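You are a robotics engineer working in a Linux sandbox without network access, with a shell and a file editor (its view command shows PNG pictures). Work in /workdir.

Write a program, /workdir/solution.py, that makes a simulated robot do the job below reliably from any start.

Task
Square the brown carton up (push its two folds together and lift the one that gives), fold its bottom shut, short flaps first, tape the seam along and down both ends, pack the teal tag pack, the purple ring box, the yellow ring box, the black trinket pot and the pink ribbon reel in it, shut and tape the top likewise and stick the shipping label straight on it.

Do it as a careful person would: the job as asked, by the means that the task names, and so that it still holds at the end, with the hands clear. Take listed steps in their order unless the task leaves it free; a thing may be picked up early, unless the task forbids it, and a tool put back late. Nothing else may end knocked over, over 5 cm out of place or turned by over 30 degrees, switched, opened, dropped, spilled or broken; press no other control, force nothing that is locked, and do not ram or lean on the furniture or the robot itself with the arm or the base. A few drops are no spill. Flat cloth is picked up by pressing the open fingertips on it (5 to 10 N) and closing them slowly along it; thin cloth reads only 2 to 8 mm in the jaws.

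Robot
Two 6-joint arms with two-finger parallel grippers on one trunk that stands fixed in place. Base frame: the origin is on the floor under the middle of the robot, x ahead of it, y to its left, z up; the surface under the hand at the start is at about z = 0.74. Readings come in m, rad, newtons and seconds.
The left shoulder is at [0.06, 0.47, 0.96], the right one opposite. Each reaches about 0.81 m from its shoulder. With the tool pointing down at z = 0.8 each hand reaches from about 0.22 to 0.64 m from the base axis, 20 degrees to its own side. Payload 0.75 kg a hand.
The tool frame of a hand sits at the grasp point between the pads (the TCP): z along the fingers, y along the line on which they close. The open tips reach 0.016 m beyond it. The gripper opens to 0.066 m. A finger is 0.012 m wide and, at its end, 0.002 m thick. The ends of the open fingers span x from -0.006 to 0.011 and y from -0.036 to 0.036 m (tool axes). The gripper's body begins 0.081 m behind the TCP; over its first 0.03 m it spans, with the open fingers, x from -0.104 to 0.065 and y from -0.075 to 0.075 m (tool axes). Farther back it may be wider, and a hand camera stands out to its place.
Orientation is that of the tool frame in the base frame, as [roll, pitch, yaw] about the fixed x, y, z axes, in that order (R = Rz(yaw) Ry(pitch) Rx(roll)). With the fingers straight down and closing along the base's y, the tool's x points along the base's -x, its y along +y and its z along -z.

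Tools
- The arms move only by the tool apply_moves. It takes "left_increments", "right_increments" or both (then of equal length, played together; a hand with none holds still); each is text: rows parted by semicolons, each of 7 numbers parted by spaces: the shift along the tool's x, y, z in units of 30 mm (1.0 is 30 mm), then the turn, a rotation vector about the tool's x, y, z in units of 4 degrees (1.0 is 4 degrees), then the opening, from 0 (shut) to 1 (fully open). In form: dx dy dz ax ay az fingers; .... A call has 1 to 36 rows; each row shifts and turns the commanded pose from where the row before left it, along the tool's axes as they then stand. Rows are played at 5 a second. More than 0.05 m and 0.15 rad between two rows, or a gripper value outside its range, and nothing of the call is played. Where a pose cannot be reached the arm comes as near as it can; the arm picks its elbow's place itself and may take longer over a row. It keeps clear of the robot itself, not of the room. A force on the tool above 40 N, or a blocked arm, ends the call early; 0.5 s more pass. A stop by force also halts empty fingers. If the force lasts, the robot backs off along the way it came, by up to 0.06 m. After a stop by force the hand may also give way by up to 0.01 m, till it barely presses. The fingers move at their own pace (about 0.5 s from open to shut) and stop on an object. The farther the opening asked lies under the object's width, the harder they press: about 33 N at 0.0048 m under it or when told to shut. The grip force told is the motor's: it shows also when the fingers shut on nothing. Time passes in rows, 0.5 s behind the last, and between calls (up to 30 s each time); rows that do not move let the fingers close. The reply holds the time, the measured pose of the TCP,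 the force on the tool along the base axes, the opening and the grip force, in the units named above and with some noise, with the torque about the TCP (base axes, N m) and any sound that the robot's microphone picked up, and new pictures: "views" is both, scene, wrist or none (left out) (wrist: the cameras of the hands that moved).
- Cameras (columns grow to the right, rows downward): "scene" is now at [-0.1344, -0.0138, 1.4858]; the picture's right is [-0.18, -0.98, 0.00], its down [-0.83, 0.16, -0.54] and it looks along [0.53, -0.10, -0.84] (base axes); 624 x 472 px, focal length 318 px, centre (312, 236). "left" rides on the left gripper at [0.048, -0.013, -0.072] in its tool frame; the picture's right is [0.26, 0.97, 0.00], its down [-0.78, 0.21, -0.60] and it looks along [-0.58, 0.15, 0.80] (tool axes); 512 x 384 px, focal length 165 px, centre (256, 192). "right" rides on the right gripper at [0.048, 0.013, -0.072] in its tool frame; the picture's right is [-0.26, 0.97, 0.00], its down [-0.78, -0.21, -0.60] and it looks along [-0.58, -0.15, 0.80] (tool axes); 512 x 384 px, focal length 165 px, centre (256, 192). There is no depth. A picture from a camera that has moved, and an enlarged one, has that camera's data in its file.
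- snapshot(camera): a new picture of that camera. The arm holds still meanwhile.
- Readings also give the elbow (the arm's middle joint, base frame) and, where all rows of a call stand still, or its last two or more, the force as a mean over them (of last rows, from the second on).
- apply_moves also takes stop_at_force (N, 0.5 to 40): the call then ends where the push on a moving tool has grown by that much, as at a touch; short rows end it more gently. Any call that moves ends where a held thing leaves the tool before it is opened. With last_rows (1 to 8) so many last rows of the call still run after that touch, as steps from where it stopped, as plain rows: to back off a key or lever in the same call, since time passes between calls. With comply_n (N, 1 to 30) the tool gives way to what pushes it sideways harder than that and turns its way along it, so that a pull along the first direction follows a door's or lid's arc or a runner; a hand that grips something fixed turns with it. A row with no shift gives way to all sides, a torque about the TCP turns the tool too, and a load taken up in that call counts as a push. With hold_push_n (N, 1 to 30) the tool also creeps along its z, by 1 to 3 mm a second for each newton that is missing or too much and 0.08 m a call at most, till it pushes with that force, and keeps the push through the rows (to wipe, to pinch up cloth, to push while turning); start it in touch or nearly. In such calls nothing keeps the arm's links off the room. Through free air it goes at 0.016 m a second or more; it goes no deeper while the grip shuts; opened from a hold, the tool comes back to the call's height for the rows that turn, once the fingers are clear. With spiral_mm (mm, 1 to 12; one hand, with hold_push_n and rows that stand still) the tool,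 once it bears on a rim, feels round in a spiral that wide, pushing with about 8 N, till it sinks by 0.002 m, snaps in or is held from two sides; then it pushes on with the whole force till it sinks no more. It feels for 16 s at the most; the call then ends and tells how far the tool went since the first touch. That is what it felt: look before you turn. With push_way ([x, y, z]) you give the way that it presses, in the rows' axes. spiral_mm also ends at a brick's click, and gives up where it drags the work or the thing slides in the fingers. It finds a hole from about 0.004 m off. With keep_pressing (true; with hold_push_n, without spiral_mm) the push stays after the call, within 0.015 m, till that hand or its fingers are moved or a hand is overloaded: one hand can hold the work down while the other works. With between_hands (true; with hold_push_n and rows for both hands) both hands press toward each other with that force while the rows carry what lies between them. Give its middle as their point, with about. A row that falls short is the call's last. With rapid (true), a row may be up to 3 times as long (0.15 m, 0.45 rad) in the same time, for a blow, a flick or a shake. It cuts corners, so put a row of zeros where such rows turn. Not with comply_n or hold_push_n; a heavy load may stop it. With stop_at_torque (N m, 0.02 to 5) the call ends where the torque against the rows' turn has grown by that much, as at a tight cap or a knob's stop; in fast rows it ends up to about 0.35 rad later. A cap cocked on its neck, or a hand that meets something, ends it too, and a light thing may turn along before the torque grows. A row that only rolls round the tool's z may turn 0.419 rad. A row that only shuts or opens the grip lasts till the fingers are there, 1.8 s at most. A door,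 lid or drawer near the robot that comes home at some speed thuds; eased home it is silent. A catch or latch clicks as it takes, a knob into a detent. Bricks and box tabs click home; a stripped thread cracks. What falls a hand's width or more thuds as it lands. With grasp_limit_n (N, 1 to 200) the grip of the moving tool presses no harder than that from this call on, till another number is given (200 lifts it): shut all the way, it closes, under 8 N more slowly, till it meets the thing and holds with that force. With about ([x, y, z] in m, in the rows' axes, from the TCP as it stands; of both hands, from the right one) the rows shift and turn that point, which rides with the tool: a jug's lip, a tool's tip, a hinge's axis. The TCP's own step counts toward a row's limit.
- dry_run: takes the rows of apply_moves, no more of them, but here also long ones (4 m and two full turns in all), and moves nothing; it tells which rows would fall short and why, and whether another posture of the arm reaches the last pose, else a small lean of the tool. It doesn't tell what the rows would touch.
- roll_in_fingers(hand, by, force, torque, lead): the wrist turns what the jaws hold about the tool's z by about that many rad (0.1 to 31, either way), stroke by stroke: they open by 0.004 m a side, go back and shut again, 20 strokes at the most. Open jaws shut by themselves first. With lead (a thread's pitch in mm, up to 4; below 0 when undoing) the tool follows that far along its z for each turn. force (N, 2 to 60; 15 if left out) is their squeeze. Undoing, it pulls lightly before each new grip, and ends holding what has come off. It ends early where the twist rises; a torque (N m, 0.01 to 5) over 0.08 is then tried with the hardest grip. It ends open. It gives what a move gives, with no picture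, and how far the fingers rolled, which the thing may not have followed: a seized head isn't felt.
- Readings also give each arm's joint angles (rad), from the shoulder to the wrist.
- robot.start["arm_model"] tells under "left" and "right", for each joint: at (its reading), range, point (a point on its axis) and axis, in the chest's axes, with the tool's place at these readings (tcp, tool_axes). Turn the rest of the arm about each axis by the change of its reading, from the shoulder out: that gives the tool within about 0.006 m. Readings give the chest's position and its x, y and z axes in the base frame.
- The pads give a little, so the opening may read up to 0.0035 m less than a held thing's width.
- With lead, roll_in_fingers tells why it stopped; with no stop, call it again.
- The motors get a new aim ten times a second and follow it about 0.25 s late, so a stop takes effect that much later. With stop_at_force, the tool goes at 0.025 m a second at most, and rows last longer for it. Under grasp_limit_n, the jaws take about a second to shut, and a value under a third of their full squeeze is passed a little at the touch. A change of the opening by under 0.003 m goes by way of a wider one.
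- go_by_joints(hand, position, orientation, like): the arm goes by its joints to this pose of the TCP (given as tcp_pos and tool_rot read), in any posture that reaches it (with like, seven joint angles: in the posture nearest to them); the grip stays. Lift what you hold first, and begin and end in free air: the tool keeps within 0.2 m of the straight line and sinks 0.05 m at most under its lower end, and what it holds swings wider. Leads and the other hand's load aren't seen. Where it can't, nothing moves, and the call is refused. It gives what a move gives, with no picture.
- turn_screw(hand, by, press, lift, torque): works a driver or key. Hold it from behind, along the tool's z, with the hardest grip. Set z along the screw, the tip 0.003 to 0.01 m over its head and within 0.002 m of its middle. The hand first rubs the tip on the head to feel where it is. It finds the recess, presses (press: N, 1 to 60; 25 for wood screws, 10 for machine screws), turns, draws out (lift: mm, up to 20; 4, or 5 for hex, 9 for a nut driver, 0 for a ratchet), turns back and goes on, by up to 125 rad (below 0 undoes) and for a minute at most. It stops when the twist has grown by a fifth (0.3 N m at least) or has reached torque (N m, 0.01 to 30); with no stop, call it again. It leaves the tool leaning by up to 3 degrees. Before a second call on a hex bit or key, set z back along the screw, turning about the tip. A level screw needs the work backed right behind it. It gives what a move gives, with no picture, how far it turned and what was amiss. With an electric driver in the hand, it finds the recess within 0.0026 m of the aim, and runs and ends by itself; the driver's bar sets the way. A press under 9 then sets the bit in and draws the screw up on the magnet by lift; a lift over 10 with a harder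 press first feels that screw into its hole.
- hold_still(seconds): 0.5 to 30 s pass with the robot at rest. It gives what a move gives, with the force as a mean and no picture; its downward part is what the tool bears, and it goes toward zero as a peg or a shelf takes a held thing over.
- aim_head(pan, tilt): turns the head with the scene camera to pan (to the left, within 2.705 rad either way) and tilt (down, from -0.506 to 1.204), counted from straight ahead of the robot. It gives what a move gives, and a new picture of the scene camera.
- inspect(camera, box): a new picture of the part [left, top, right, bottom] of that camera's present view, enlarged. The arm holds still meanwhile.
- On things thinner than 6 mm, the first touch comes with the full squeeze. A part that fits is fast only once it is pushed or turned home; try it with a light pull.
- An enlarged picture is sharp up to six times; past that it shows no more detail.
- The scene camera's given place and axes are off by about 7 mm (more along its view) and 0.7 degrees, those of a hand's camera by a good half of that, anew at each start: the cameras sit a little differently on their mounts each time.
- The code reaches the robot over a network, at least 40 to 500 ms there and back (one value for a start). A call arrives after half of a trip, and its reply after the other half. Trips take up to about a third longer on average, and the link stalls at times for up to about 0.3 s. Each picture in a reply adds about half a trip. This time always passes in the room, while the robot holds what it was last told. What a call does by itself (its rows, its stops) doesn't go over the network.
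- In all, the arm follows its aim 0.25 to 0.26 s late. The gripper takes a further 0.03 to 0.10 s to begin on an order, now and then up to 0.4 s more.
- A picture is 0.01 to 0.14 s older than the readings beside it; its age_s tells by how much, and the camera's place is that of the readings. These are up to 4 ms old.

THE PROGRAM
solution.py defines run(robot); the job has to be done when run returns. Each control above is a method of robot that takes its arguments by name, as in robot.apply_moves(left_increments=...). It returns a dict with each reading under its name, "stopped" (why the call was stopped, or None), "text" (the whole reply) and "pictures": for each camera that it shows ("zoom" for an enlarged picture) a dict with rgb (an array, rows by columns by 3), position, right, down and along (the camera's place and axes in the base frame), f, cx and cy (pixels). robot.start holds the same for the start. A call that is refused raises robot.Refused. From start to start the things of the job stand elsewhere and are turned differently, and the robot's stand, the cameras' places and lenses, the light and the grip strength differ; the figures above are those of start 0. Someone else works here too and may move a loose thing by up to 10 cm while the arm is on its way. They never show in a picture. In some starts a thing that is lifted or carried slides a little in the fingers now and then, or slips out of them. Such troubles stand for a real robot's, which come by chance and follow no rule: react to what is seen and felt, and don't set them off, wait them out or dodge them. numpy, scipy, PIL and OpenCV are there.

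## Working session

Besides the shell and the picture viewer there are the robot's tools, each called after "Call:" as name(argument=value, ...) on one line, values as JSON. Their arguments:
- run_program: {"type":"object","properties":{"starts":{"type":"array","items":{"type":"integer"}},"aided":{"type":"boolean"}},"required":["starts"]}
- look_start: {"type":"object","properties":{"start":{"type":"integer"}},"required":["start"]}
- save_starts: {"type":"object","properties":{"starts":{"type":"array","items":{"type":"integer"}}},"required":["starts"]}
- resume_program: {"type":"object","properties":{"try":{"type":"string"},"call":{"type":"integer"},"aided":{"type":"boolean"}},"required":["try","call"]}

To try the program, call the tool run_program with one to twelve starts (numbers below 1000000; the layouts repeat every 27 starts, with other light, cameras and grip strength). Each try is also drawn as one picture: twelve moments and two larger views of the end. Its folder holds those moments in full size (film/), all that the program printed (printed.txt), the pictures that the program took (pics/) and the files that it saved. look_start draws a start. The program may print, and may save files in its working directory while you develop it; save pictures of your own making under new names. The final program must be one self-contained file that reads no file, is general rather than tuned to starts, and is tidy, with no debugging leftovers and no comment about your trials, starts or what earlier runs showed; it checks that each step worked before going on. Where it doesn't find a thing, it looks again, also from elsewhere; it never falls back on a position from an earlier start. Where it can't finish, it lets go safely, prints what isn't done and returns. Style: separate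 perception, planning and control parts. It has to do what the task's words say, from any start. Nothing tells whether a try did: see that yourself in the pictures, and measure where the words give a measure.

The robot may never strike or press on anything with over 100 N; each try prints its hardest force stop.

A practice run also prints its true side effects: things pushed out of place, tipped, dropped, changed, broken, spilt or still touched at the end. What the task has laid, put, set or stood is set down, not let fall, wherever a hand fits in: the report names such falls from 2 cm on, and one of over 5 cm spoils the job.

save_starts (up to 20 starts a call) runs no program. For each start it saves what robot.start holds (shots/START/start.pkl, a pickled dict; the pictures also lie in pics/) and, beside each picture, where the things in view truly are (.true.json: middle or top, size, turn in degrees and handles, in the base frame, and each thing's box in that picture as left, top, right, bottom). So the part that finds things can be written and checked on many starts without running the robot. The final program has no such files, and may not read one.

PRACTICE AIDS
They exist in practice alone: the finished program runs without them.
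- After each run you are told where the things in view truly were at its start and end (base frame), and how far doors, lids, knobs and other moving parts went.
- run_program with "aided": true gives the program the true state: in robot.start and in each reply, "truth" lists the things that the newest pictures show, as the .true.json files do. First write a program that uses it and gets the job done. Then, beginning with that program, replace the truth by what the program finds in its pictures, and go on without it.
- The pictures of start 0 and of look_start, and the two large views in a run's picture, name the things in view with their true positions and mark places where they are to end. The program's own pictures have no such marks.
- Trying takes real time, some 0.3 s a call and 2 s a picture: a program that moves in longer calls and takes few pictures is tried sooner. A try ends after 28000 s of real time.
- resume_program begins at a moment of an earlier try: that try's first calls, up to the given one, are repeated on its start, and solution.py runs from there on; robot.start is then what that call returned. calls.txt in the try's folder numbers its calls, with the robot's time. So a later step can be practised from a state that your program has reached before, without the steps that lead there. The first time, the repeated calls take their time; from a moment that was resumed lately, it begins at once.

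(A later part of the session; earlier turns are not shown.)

Call:
run_program(starts=[0,1,2,4,6,10,11,12], aided=true)

```text
start 0: the program ran to its end; ended at 45 s after 41 calls; force stops 0; side effects: none; picture: runs/066_start0/film.png
truly, at the start (base frame, m): brown carton middle [0.386, -0.152, 0.742], turned -96.0 degrees; teal tag pack middle [0.49, 0.112, 0.76], turned -90.0 degrees; brown carton inside top [0.346, -0.148, 0.818], turned -96.0 degrees; purple ring box middle [0.319, 0.162, 0.768], turned -90.0 degrees; yellow ring box middle [0.319, 0.062, 0.768], turned -90.0 degrees; black trinket pot middle [0.406, 0.162, 0.771], turned -90.0 degrees; pink ribbon reel middle [0.406, 0.062, 0.761], turned -90.0 degrees; shipping label middle [0.627, 0.111, 0.815], turned -84.0 degrees; black work board middle [0.404, 0.112, 0.744], turned -90.0 degrees; brown carton left wall middle [0.389, -0.117, 0.748], turned to 2.0 degrees (shut 90.0, open 0.0); brown carton back wall middle [0.37, -0.301, 0.751], turned to 178.0 degrees (shut 90.0, open 0.0); brown carton front bottom flap middle [0.302, -0.143, 0.742], turned to 0.0 degrees (shut 90.0, open 0.0); brown carton left bottom flap middle [0.31, -0.109, 0.748], turned to 0.0 degrees (shut 90.0, open 0.0); brown carton back bottom flap middle [0.286, -0.292, 0.751], turned to 0.0 degrees (shut 90.0, open 0.0); brown carton front top flap middle [0.469, -0.161, 0.742], turned to 0.0 degrees (shut 90.0, open 0.0); brown carton left top flap middle [0.469, -0.126, 0.748], turned to 0.0 degrees (shut 90.0, open 0.0)
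truly, at the end (base frame, m): brown carton middle [0.386, -0.152, 0.742], turned -96.0 degrees; teal tag pack middle [0.49, 0.112, 0.76], turned -90.0 degrees; brown carton inside top [0.346, -0.148, 0.818], turned -96.0 degrees; purple ring box middle [0.319, 0.162, 0.768], turned -90.0 degrees; yellow ring box middle [0.319, 0.062, 0.768], turned -90.0 degrees; black trinket pot middle [0.406, 0.162, 0.771], turned -90.0 degrees; pink ribbon reel middle [0.406, 0.062, 0.761], turned -90.0 degrees; shipping label middle [0.627, 0.111, 0.815], turned -84.0 degrees; brown carton back bottom flap middle [0.286, -0.292, 0.751], turned to 0.0 degrees (shut 90.0, open 0.0); brown carton back wall middle [0.37, -0.301, 0.751], turned to 178.0 degrees (shut 90.0, open 0.0); red tape gun middle [0.499, -0.544, 0.769], turned 0.0 degrees; brown carton back top flap middle [0.453, -0.31, 0.751], turned to 0.0 degrees (shut 90.0, open 0.0)
truly, parts that move: brown carton left wall turns from 90 (shut) to 0 (open) degrees: 2 at the start, 2 to 2 on the way, 2 at the end; brown carton back wall turns from 90 (shut) to 0 (open) degrees: 178 at the start, 178 to 178 on the way, 178 at the end; brown carton front bottom flap turns from 90 (shut) to 0 (open) degrees: 0 at the start, 0 to 0 on the way, 0 at the end; brown carton left bottom flap turns from 90 (shut) to 0 (open) degrees: 0 at the start, 0 to 0 on the way, 0 at the end; brown carton back bottom flap turns from 90 (shut) to 0 (open) degrees: 0 at the start, 0 to 0 on the way, 0 at the end; brown carton front top flap turns from 90 (shut) to 0 (open) degrees: 0 at the start, 0 to 0 on the way, 0 at the end; brown carton left top flap turns from 90 (shut) to 0 (open) degrees: 0 at the start, 0 to 0 on the way, 0 at the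 end; brown carton back top flap turns from 90 (shut) to 0 (open) degrees: 0 at the start, 0 to 0 on the way, 0 at the end
calibration 1817 [174 142  83 144 185 159 149 148  66 130  72 158 117  44  46] 0.0007 0.8
CHECKPOINT cal call 36 t 28.3

start 1: the program ran to its end; ended at 44 s after 41 calls; force stops 0; side effects: none; picture: runs/066_start1/film.png
truly, at the start (base frame, m): brown carton middle [0.441, -0.111, 0.742], turned -62.0 degrees; teal tag pack middle [0.533, 0.158, 0.76], turned -90.0 degrees; brown carton inside top [0.406, -0.13, 0.818], turned -62.0 degrees; purple ring box middle [0.362, 0.207, 0.768], turned -90.0 degrees; yellow ring box middle [0.362, 0.107, 0.768], turned -90.0 degrees; black trinket pot middle [0.449, 0.208, 0.771], turned -90.0 degrees; pink ribbon reel middle [0.449, 0.108, 0.761], turned -90.0 degrees; shipping label middle [0.657, 0.11, 0.815], turned -68.0 degrees; brown carton left bottom flap middle [0.354, -0.118, 0.748], turned to 0.0 degrees (shut 90.0, open 0.0); brown carton front bottom flap middle [0.367, -0.151, 0.742], turned to 0.0 degrees (shut 90.0, open 0.0); brown carton left wall middle [0.424, -0.08, 0.748], turned to 2.0 degrees (shut 90.0, open 0.0); brown carton left top flap middle [0.495, -0.043, 0.748], turned to 0.0 degrees (shut 90.0, open 0.0); black work board middle [0.447, 0.158, 0.744], turned -90.0 degrees; brown carton front top flap middle [0.515, -0.072, 0.742], turned to 0.0 degrees (shut 90.0, open 0.0); brown carton back bottom flap middle [0.437, -0.283, 0.751], turned to 0.0 degrees (shut 90.0, open 0.0); brown carton back wall middle [0.511, -0.244, 0.751], turned to 178.0 degrees (shut 90.0, open 0.0)
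truly, at the end (base frame, m): brown carton middle [0.441, -0.111, 0.742], turned -62.0 degrees; teal tag pack middle [0.533, 0.158, 0.76], turned -90.0 degrees; brown carton inside top [0.406, -0.13, 0.818], turned -62.0 degrees; purple ring box middle [0.362, 0.207, 0.768], turned -90.0 degrees; yellow ring box middle [0.362, 0.107, 0.768], turned -90.0 degrees; black trinket pot middle [0.449, 0.208, 0.771], turned -90.0 degrees; pink ribbon reel middle [0.449, 0.108, 0.761], turned -90.0 degrees; shipping label middle [0.657, 0.11, 0.815], turned -68.0 degrees; brown carton back bottom flap middle [0.437, -0.283, 0.751], turned to 0.0 degrees (shut 90.0, open 0.0); brown carton right bottom flap middle [0.457, -0.312, 0.744], turned to -0.0 degrees (shut 90.0, open 0.0); red tape gun middle [0.534, -0.437, 0.769], turned -3.0 degrees
truly, parts that move: brown carton left bottom flap turns from 90 (shut) to 0 (open) degrees: 0 at the start, 0 to 0 on the way, 0 at the end; brown carton front bottom flap turns from 90 (shut) to 0 (open) degrees: 0 at the start, 0 to 0 on the way, 0 at the end; brown carton left wall turns from 90 (shut) to 0 (open) degrees: 2 at the start, 2 to 2 on the way, 2 at the end; brown carton left top flap turns from 90 (shut) to 0 (open) degrees: 0 at the start, 0 to 0 on the way, 0 at the end; brown carton front top flap turns from 90 (shut) to 0 (open) degrees: 0 at the start, 0 to 0 on the way, 0 at the end; brown carton back bottom flap turns from 90 (shut) to 0 (open) degrees: 0 at the start, 0 to 0 on the way, 0 at the end; brown carton back wall turns from 90 (shut) to 0 (open) degrees: 178 at the start, 178 to 178 on the way, 178 at the end; brown carton back top flap turns from 90 (shut) to 0 (open) degrees: 0 at the start, 0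 to 0 on the way, 0 at the end
calibration 914 [134  81 123  48  79  74 125  38  22  64   0  65  29  29   3] 0.0006 1.4
CHECKPOINT cal call 36 t 29.2

start 2: the program ran to its end; ended at 48 s after 41 calls; force stops 0; side effects: none; picture: runs/066_start2/film.png
truly, at the start (base frame, m): teal tag pack middle [0.377, 0.068, 0.76], turned 177.0 degrees; brown carton inside top [0.423, -0.145, 0.818], turned -116.0 degrees; purple ring box middle [0.435, 0.236, 0.768], turned 177.0 degrees; yellow ring box middle [0.335, 0.241, 0.768], turned 177.0 degrees; black trinket pot middle [0.431, 0.149, 0.771], turned 177.0 degrees; pink ribbon reel middle [0.331, 0.154, 0.761], turned 177.0 degrees; shipping label middle [0.59, 0.075, 0.815], turned -90.0 degrees; brown carton front bottom flap middle [0.383, -0.126, 0.742], turned to 0.0 degrees (shut 90.0, open 0.0); brown carton back bottom flap middle [0.317, -0.261, 0.751], turned to 0.0 degrees (shut 90.0, open 0.0); brown carton left bottom flap middle [0.402, -0.096, 0.748], turned to 0.0 degrees (shut 90.0, open 0.0); brown carton back wall middle [0.393, -0.297, 0.751], turned to 178.0 degrees (shut 90.0, open 0.0); brown carton left wall middle [0.474, -0.131, 0.748], turned to 2.0 degrees (shut 90.0, open 0.0); brown carton front top flap middle [0.534, -0.199, 0.742], turned to 0.0 degrees (shut 90.0, open 0.0); brown carton left top flap middle [0.545, -0.166, 0.748], turned to 0.0 degrees (shut 90.0, open 0.0); brown carton back top flap middle [0.468, -0.334, 0.751], turned to 0.0 degrees (shut 90.0, open 0.0); black work board middle [0.381, 0.154, 0.744], turned 177.0 degrees
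truly, at the end (base frame, m): teal tag pack middle [0.377, 0.068, 0.76], turned 177.0 degrees; brown carton inside top [0.423, -0.145, 0.818], turned -116.0 degrees; purple ring box middle [0.435, 0.236, 0.768], turned 177.0 degrees; yellow ring box middle [0.335, 0.241, 0.768], turned 177.0 degrees; black trinket pot middle [0.431, 0.149, 0.771], turned 177.0 degrees; pink ribbon reel middle [0.331, 0.154, 0.761], turned 177.0 degrees; shipping label middle [0.59, 0.075, 0.815], turned -90.0 degrees; brown carton right bottom flap middle [0.305, -0.294, 0.744], turned to -0.0 degrees (shut 90.0, open 0.0); red tape gun middle [0.483, -0.508, 0.769], turned -5.0 degrees; brown carton back bottom flap middle [0.317, -0.261, 0.751], turned to 0.0 degrees (shut 90.0, open 0.0); brown carton back wall middle [0.393, -0.297, 0.751], turned to 178.0 degrees (shut 90.0, open 0.0); brown carton back top flap middle [0.468, -0.334, 0.751], turned to 0.0 degrees (shut 90.0, open 0.0)
truly, parts that move: brown carton front bottom flap turns from 90 (shut) to 0 (open) degrees: 0 at the start, 0 to 0 on the way, 0 at the end; brown carton back bottom flap turns from 90 (shut) to 0 (open) degrees: 0 at the start, 0 to 0 on the way, 0 at the end; brown carton left bottom flap turns from 90 (shut) to 0 (open) degrees: 0 at the start, 0 to 0 on the way, 0 at the end; brown carton back wall turns from 90 (shut) to 0 (open) degrees: 178 at the start, 178 to 178 on the way, 178 at the end; brown carton left wall turns from 90 (shut) to 0 (open) degrees: 2 at the start, 2 to 2 on the way, 2 at the end; brown carton front top flap turns from 90 (shut) to 0 (open) degrees: 0 at the start, 0 to 0 on the way, 0 at the end; brown carton left top flap turns from 90 (shut) to 0 (open) degrees: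 0 at the start, 0 to 0 on the way, 0 at the end; brown carton back top flap turns from 90 (shut) to 0 (open) degrees: 0 at the start, 0 to 0 on the way, 0 at the end
calibration 1709 [174 103 167  93 173 175 183 146  44 154  23 171  53  36  14] 0.0007 1.0
CHECKPOINT cal call 36 t 30.6

start 4: the program ran to its end; ended at 49 s after 41 calls; force stops 0; side effects: none; picture: runs/066_start4/film.png
truly, at the start (base frame, m): brown carton middle [0.434, -0.064, 0.742], turned -61.0 degrees; teal tag pack middle [0.496, 0.209, 0.76], turned -91.0 degrees; brown carton inside top [0.4, -0.083, 0.818], turned -61.0 degrees; purple ring box middle [0.326, 0.261, 0.768], turned -91.0 degrees; yellow ring box middle [0.324, 0.161, 0.768], turned -91.0 degrees; black trinket pot middle [0.413, 0.26, 0.771], turned -91.0 degrees; pink ribbon reel middle [0.411, 0.16, 0.761], turned -91.0 degrees; shipping label middle [0.644, 0.182, 0.815], turned -69.0 degrees; brown carton left bottom flap middle [0.347, -0.072, 0.748], turned to 0.0 degrees (shut 90.0, open 0.0); brown carton front bottom flap middle [0.361, -0.105, 0.742], turned to 0.0 degrees (shut 90.0, open 0.0); brown carton left wall middle [0.417, -0.033, 0.748], turned to 2.0 degrees (shut 90.0, open 0.0); black work board middle [0.41, 0.21, 0.744], turned -91.0 degrees; brown carton back bottom flap middle [0.435, -0.235, 0.751], turned to 0.0 degrees (shut 90.0, open 0.0); brown carton left top flap middle [0.487, 0.006, 0.748], turned to 0.0 degrees (shut 90.0, open 0.0); brown carton back wall middle [0.508, -0.194, 0.751], turned to 178.0 degrees (shut 90.0, open 0.0); brown carton front top flap middle [0.507, -0.023, 0.742], turned to 0.0 degrees (shut 90.0, open 0.0)
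truly, at the end (base frame, m): brown carton middle [0.434, -0.064, 0.742], turned -61.0 degrees; teal tag pack middle [0.496, 0.209, 0.76], turned -91.0 degrees; brown carton inside top [0.4, -0.083, 0.818], turned -61.0 degrees; purple ring box middle [0.326, 0.261, 0.768], turned -91.0 degrees; yellow ring box middle [0.324, 0.161, 0.768], turned -91.0 degrees; black trinket pot middle [0.413, 0.26, 0.771], turned -91.0 degrees; pink ribbon reel middle [0.411, 0.16, 0.761], turned -91.0 degrees; shipping label middle [0.644, 0.182, 0.815], turned -69.0 degrees; red tape gun middle [0.479, -0.439, 0.769], turned 2.0 degrees; brown carton right bottom flap middle [0.455, -0.264, 0.744], turned to -0.0 degrees (shut 90.0, open 0.0); brown carton back bottom flap middle [0.435, -0.235, 0.751], turned to 0.0 degrees (shut 90.0, open 0.0)
truly, parts that move: brown carton left bottom flap turns from 90 (shut) to 0 (open) degrees: 0 at the start, 0 to 0 on the way, 0 at the end; brown carton front bottom flap turns from 90 (shut) to 0 (open) degrees: 0 at the start, 0 to 0 on the way, 0 at the end; brown carton left wall turns from 90 (shut) to 0 (open) degrees: 2 at the start, 2 to 2 on the way, 2 at the end; brown carton back bottom flap turns from 90 (shut) to 0 (open) degrees: 0 at the start, 0 to 0 on the way, 0 at the end; brown carton left top flap turns from 90 (shut) to 0 (open) degrees: 0 at the start, 0 to 0 on the way, 0 at the end; brown carton back wall turns from 90 (shut) to 0 (open) degrees: 178 at the start, 178 to 178 on the way, 178 at the end; brown carton front top flap turns from 90 (shut) to 0 (open) degrees: 0 at the start, 0 to 0 on the way, 0 at the end; brown carton back top flap turns from 90 (shut) to 0 (open) degrees: 0 at the start, 0 to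 0 on the way, 0 at the end
calibration 2073 [218 202 211 209 211 189 218 165  63 125  34 112  67  32  17] 0.0007 0.8
CHECKPOINT cal call 36 t 31.6

start 6: the program ran to its end; ended at 47 s after 41 calls; force stops 0; side effects: none; picture: runs/066_start6/film.png
truly, at the start (base frame, m): teal tag pack middle [0.54, 0.162, 0.76], turned -90.0 degrees; brown carton inside top [0.43, -0.107, 0.818], turned -80.0 degrees; purple ring box middle [0.369, 0.212, 0.768], turned -90.0 degrees; yellow ring box middle [0.369, 0.112, 0.768], turned -90.0 degrees; black trinket pot middle [0.456, 0.212, 0.771], turned -90.0 degrees; pink ribbon reel middle [0.456, 0.112, 0.761], turned -90.0 degrees; shipping label middle [0.663, 0.187, 0.815], turned -96.0 degrees; brown carton left bottom flap middle [0.384, -0.079, 0.748], turned to 0.0 degrees (shut 90.0, open 0.0); brown carton front bottom flap middle [0.387, -0.114, 0.742], turned to 0.0 degrees (shut 90.0, open 0.0); brown carton left wall middle [0.463, -0.065, 0.748], turned to 2.0 degrees (shut 90.0, open 0.0); brown carton back bottom flap middle [0.413, -0.262, 0.751], turned to 0.0 degrees (shut 90.0, open 0.0); brown carton back wall middle [0.495, -0.248, 0.751], turned to 178.0 degrees (shut 90.0, open 0.0); brown carton left top flap middle [0.542, -0.051, 0.748], turned to 0.0 degrees (shut 90.0, open 0.0); brown carton front top flap middle [0.552, -0.085, 0.742], turned to 0.0 degrees (shut 90.0, open 0.0); brown carton back top flap middle [0.578, -0.233, 0.751], turned to 0.0 degrees (shut 90.0, open 0.0); black work board middle [0.454, 0.162, 0.744], turned -90.0 degrees
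truly, at the end (base frame, m): brown carton middle [0.469, -0.1, 0.742], turned -80.0 degrees; teal tag pack middle [0.54, 0.162, 0.76], turned -90.0 degrees; brown carton inside top [0.43, -0.107, 0.818], turned -80.0 degrees; purple ring box middle [0.369, 0.212, 0.768], turned -90.0 degrees; yellow ring box middle [0.369, 0.112, 0.768], turned -90.0 degrees; black trinket pot middle [0.456, 0.212, 0.771], turned -90.0 degrees; pink ribbon reel middle [0.456, 0.112, 0.761], turned -90.0 degrees; shipping label middle [0.663, 0.187, 0.815], turned -96.0 degrees; red tape gun middle [0.525, -0.493, 0.769], turned 0.0 degrees; brown carton back bottom flap middle [0.413, -0.262, 0.751], turned to 0.0 degrees (shut 90.0, open 0.0)
truly, parts that move: brown carton left bottom flap turns from 90 (shut) to 0 (open) degrees: 0 at the start, 0 to 0 on the way, 0 at the end; brown carton front bottom flap turns from 90 (shut) to 0 (open) degrees: 0 at the start, 0 to 0 on the way, 0 at the end; brown carton left wall turns from 90 (shut) to 0 (open) degrees: 2 at the start, 2 to 2 on the way, 2 at the end; brown carton back bottom flap turns from 90 (shut) to 0 (open) degrees: 0 at the start, 0 to 0 on the way, 0 at the end; brown carton back wall turns from 90 (shut) to 0 (open) degrees: 178 at the start, 178 to 178 on the way, 178 at the end; brown carton left top flap turns from 90 (shut) to 0 (open) degrees: 0 at the start, 0 to 0 on the way, 0 at the end; brown carton front top flap turns from 90 (shut) to 0 (open) degrees: 0 at the start, 0 to 0 on the way, 0 at the end; brown carton back top flap turns from 90 (shut) to 0 (open) degrees: 0 at the start, 0 to 0 on the way, 0 at the end
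calibration 1365 [169  72 166  73 142 110 169 104  51  83  37  80  40  43  26] 0.0006 1.2
CHECKPOINT cal call 36 t 29.6

start 10: the program ran to its end; ended at 56 s after 41 calls; force stops 0; side effects: none; picture: runs/066_start10/film.png
truly, at the start (base frame, m): brown carton middle [0.37, -0.15, 0.742], turned -64.0 degrees; teal tag pack middle [0.326, 0.082, 0.76], turned 176.0 degrees; brown carton inside top [0.334, -0.168, 0.818], turned -64.0 degrees; purple ring box middle [0.388, 0.249, 0.768], turned 176.0 degrees; yellow ring box middle [0.288, 0.256, 0.768], turned 176.0 degrees; black trinket pot middle [0.381, 0.162, 0.771], turned 176.0 degrees; pink ribbon reel middle [0.282, 0.169, 0.761], turned 176.0 degrees; shipping label middle [0.57, 0.075, 0.815], turned -117.0 degrees; brown carton left bottom flap middle [0.282, -0.154, 0.748], turned to 0.0 degrees (shut 90.0, open 0.0); black work board middle [0.332, 0.168, 0.744], turned 176.0 degrees; brown carton left wall middle [0.354, -0.119, 0.748], turned to 2.0 degrees (shut 90.0, open 0.0); brown carton front bottom flap middle [0.294, -0.187, 0.742], turned to 0.0 degrees (shut 90.0, open 0.0); brown carton left top flap middle [0.426, -0.084, 0.748], turned to 0.0 degrees (shut 90.0, open 0.0); brown carton front top flap middle [0.445, -0.113, 0.742], turned to 0.0 degrees (shut 90.0, open 0.0); brown carton back bottom flap middle [0.36, -0.322, 0.751], turned to 0.0 degrees (shut 90.0, open 0.0); brown carton back wall middle [0.436, -0.285, 0.751], turned to 178.0 degrees (shut 90.0, open 0.0)
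truly, at the end (base frame, m): brown carton middle [0.37, -0.15, 0.742], turned -64.0 degrees; teal tag pack middle [0.326, 0.082, 0.76], turned 176.0 degrees; brown carton inside top [0.334, -0.168, 0.818], turned -64.0 degrees; purple ring box middle [0.388, 0.249, 0.768], turned 176.0 degrees; yellow ring box middle [0.288, 0.256, 0.768], turned 176.0 degrees; black trinket pot middle [0.381, 0.162, 0.771], turned 176.0 degrees; pink ribbon reel middle [0.282, 0.169, 0.761], turned 176.0 degrees; shipping label middle [0.57, 0.075, 0.815], turned -117.0 degrees; red tape gun middle [0.425, -0.593, 0.769], turned 0.0 degrees; brown carton back bottom flap middle [0.36, -0.322, 0.751], turned to 0.0 degrees (shut 90.0, open 0.0); brown carton back wall middle [0.436, -0.285, 0.751], turned to 178.0 degrees (shut 90.0, open 0.0); brown carton front bottom flap middle [0.294, -0.187, 0.742], turned to 0.0 degrees (shut 90.0, open 0.0)
truly, parts that move: brown carton left bottom flap turns from 90 (shut) to 0 (open) degrees: 0 at the start, 0 to 0 on the way, 0 at the end; brown carton left wall turns from 90 (shut) to 0 (open) degrees: 2 at the start, 2 to 2 on the way, 2 at the end; brown carton front bottom flap turns from 90 (shut) to 0 (open) degrees: 0 at the start, 0 to 0 on the way, 0 at the end; brown carton left top flap turns from 90 (shut) to 0 (open) degrees: 0 at the start, 0 to 0 on the way, 0 at the end; brown carton front top flap turns from 90 (shut) to 0 (open) degrees: 0 at the start, 0 to 0 on the way, 0 at the end; brown carton back bottom flap turns from 90 (shut) to 0 (open) degrees: 0 at the start, 0 to 0 on the way, 0 at the end; brown carton back wall turns from 90 (shut) to 0 (open) degrees: 178 at the start, 178 to 178 on the way, 178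 at the end; brown carton back top flap turns from 90 (shut) to 0 (open) degrees: 0 at the start, 0 to 0 on the way, 0 at the end
calibration 1170 [ 69 115  43 107  47 165  80 109   7 139  11 169  75  11  23] 0.0007 1.8
CHECKPOINT cal call 36 t 38.1

start 11: the program ran to its end; ended at 47 s after 41 calls; force stops 0; side effects: none; picture: runs/066_start11/film.png
truly, at the start (base frame, m): brown carton middle [0.394, -0.102, 0.742], turned -71.0 degrees; teal tag pack middle [0.378, 0.284, 0.76], turned -7.0 degrees; brown carton inside top [0.356, -0.115, 0.818], turned -71.0 degrees; purple ring box middle [0.309, 0.12, 0.768], turned -7.0 degrees; yellow ring box middle [0.408, 0.109, 0.768], turned -7.0 degrees; black trinket pot middle [0.319, 0.207, 0.771], turned -7.0 degrees; pink ribbon reel middle [0.418, 0.195, 0.761], turned -7.0 degrees; shipping label middle [0.618, 0.066, 0.815], turned -72.0 degrees; brown carton back wall middle [0.442, -0.244, 0.751], turned to 178.0 degrees (shut 90.0, open 0.0); brown carton back bottom flap middle [0.363, -0.271, 0.751], turned to 0.0 degrees (shut 90.0, open 0.0); brown carton front bottom flap middle [0.314, -0.129, 0.742], turned to 0.0 degrees (shut 90.0, open 0.0); brown carton left wall middle [0.382, -0.069, 0.748], turned to 2.0 degrees (shut 90.0, open 0.0); brown carton left bottom flap middle [0.307, -0.095, 0.748], turned to 0.0 degrees (shut 90.0, open 0.0); brown carton back top flap middle [0.521, -0.217, 0.751], turned to 0.0 degrees (shut 90.0, open 0.0); brown carton front top flap middle [0.473, -0.075, 0.742], turned to 0.0 degrees (shut 90.0, open 0.0); brown carton left top flap middle [0.458, -0.043, 0.748], turned to 0.0 degrees (shut 90.0, open 0.0)
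truly, at the end (base frame, m): brown carton middle [0.394, -0.102, 0.742], turned -71.0 degrees; teal tag pack middle [0.378, 0.284, 0.76], turned -7.0 degrees; brown carton inside top [0.356, -0.115, 0.818], turned -71.0 degrees; purple ring box middle [0.309, 0.12, 0.768], turned -7.0 degrees; yellow ring box middle [0.408, 0.109, 0.768], turned -7.0 degrees; black trinket pot middle [0.319, 0.207, 0.771], turned -7.0 degrees; pink ribbon reel middle [0.418, 0.195, 0.761], turned -7.0 degrees; shipping label middle [0.618, 0.066, 0.815], turned -72.0 degrees; red tape gun middle [0.477, -0.546, 0.769], turned 0.0 degrees; brown carton back bottom flap middle [0.363, -0.271, 0.751], turned to 0.0 degrees (shut 90.0, open 0.0); brown carton back wall middle [0.442, -0.244, 0.751], turned to 178.0 degrees (shut 90.0, open 0.0); black work board middle [0.368, 0.199, 0.744], turned -7.0 degrees
truly, parts that move: brown carton back wall turns from 90 (shut) to 0 (open) degrees: 178 at the start, 178 to 178 on the way, 178 at the end; brown carton back bottom flap turns from 90 (shut) to 0 (open) degrees: 0 at the start, 0 to 0 on the way, 0 at the end; brown carton front bottom flap turns from 90 (shut) to 0 (open) degrees: 0 at the start, 0 to 0 on the way, 0 at the end; brown carton left wall turns from 90 (shut) to 0 (open) degrees: 2 at the start, 2 to 2 on the way, 2 at the end; brown carton left bottom flap turns from 90 (shut) to 0 (open) degrees: 0 at the start, 0 to 0 on the way, 0 at the end; brown carton back top flap turns from 90 (shut) to 0 (open) degrees: 0 at the start, 0 to 0 on the way, 0 at the end; brown carton front top flap turns from 90 (shut) to 0 (open) degrees: 0 at the start, 0 to 0 on the way, 0 at the end; brown carton left top flap turns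 from 90 (shut) to 0 (open) degrees: 0 at the start, 0 to 0 on the way, 0 at the end
calibration 1390 [138  92  63  86 175 101 122  85  68 141  74 116  74  36  19] 0.0006 0.9
CHECKPOINT cal call 36 t 31.6

start 12: the program ran to its end; ended at 55 s after 41 calls; force stops 0; side effects: none; picture: runs/066_start12/film.png
truly, at the start (base frame, m): teal tag pack middle [0.49, 0.112, 0.76], turned -90.0 degrees; brown carton inside top [0.385, -0.151, 0.818], turned -105.0 degrees; purple ring box middle [0.319, 0.162, 0.768], turned -90.0 degrees; yellow ring box middle [0.319, 0.062, 0.768], turned -90.0 degrees; black trinket pot middle [0.406, 0.162, 0.771], turned -90.0 degrees; pink ribbon reel middle [0.406, 0.062, 0.761], turned -90.0 degrees; shipping label middle [0.607, 0.096, 0.815], turned -106.0 degrees; brown carton front bottom flap middle [0.343, -0.14, 0.742], turned to 0.0 degrees (shut 90.0, open 0.0); brown carton left bottom flap middle [0.356, -0.107, 0.748], turned to 0.0 degrees (shut 90.0, open 0.0); brown carton left wall middle [0.433, -0.128, 0.748], turned to 2.0 degrees (shut 90.0, open 0.0); brown carton back wall middle [0.384, -0.306, 0.751], turned to 178.0 degrees (shut 90.0, open 0.0); brown carton back bottom flap middle [0.304, -0.284, 0.751], turned to 0.0 degrees (shut 90.0, open 0.0); brown carton front top flap middle [0.505, -0.184, 0.742], turned to 0.0 degrees (shut 90.0, open 0.0); brown carton left top flap middle [0.51, -0.149, 0.748], turned to 0.0 degrees (shut 90.0, open 0.0); brown carton back top flap middle [0.465, -0.328, 0.751], turned to 0.0 degrees (shut 90.0, open 0.0); black work board middle [0.404, 0.112, 0.744], turned -90.0 degrees
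truly, at the end (base frame, m): brown carton middle [0.424, -0.162, 0.742], turned -105.0 degrees; teal tag pack middle [0.49, 0.112, 0.76], turned -90.0 degrees; brown carton inside top [0.385, -0.151, 0.818], turned -105.0 degrees; purple ring box middle [0.319, 0.162, 0.768], turned -90.0 degrees; yellow ring box middle [0.319, 0.062, 0.768], turned -90.0 degrees; black trinket pot middle [0.406, 0.162, 0.771], turned -90.0 degrees; pink ribbon reel middle [0.406, 0.062, 0.761], turned -90.0 degrees; shipping label middle [0.607, 0.096, 0.815], turned -106.0 degrees; brown carton right bottom flap middle [0.298, -0.319, 0.744], turned to -0.0 degrees (shut 90.0, open 0.0); brown carton back bottom flap middle [0.304, -0.284, 0.751], turned to 0.0 degrees (shut 90.0, open 0.0); brown carton back wall middle [0.384, -0.306, 0.751], turned to 178.0 degrees (shut 90.0, open 0.0); red tape gun middle [0.483, -0.524, 0.769], turned 0.0 degrees; brown carton back top flap middle [0.465, -0.328, 0.751], turned to 0.0 degrees (shut 90.0, open 0.0)
truly, parts that move: brown carton front bottom flap turns from 90 (shut) to 0 (open) degrees: 0 at the start, 0 to 0 on the way, 0 at the end; brown carton left bottom flap turns from 90 (shut) to 0 (open) degrees: 0 at the start, 0 to 0 on the way, 0 at the end; brown carton left wall turns from 90 (shut) to 0 (open) degrees: 2 at the start, 2 to 2 on the way, 2 at the end; brown carton back wall turns from 90 (shut) to 0 (open) degrees: 178 at the start, 178 to 178 on the way, 178 at the end; brown carton back bottom flap turns from 90 (shut) to 0 (open) degrees: 0 at the start, 0 to 0 on the way, 0 at the end; brown carton front top flap turns from 90 (shut) to 0 (open) degrees: 0 at the start, 0 to 0 on the way, 0 at the end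; brown carton left top flap turns from 90 (shut) to 0 (open) degrees: 0 at the start, 0 to 0 on the way, 0 at the end; brown carton back top flap turns from 90 (shut) to 0 (open) degrees: 0 at the start, 0 to 0 on the way, 0 at the end
calibration 1301 [136 110  84 107  81 162  81 114  29 117  14 154  67  21  24] 0.0007 1.1
CHECKPOINT cal call 36 t 37.0
```

```bash
cd /workdir && ls && wc -l src/* exp/e2[2-8].py exp/e3[3-7].py exp/e4*.py
```

```text
build.py
exp
geo.py
lib.py
mont.py
pics
runs
shots
solution.py
src
start0
tmp
tr.py
vt.py
  195 src/a_geom.py
  191 src/b_control.py
  202 src/c_cameras.py
   32 src/p_job.py
   70 src/y_common.py
  111 src/z_dev.py
   35 exp/e22.py
   24 exp/e23.py
   28 exp/e24.py
   28 exp/e25.py
   42 exp/e26.py
   23 exp/e27.py
   23 exp/e28.py
   37 exp/e33.py
   34 exp/e34.py
   19 exp/e35.py
   16 exp/e36.py
   19 exp/e37.py
   42 exp/e4.py
   18 exp/e40.py
   12 exp/e41.py
   21 exp/e42.py
   32 exp/e43.py
   36 exp/e44.py
   48 exp/e45.py
   27 exp/e46.py
    6 exp/e47.py
 1371 total
```

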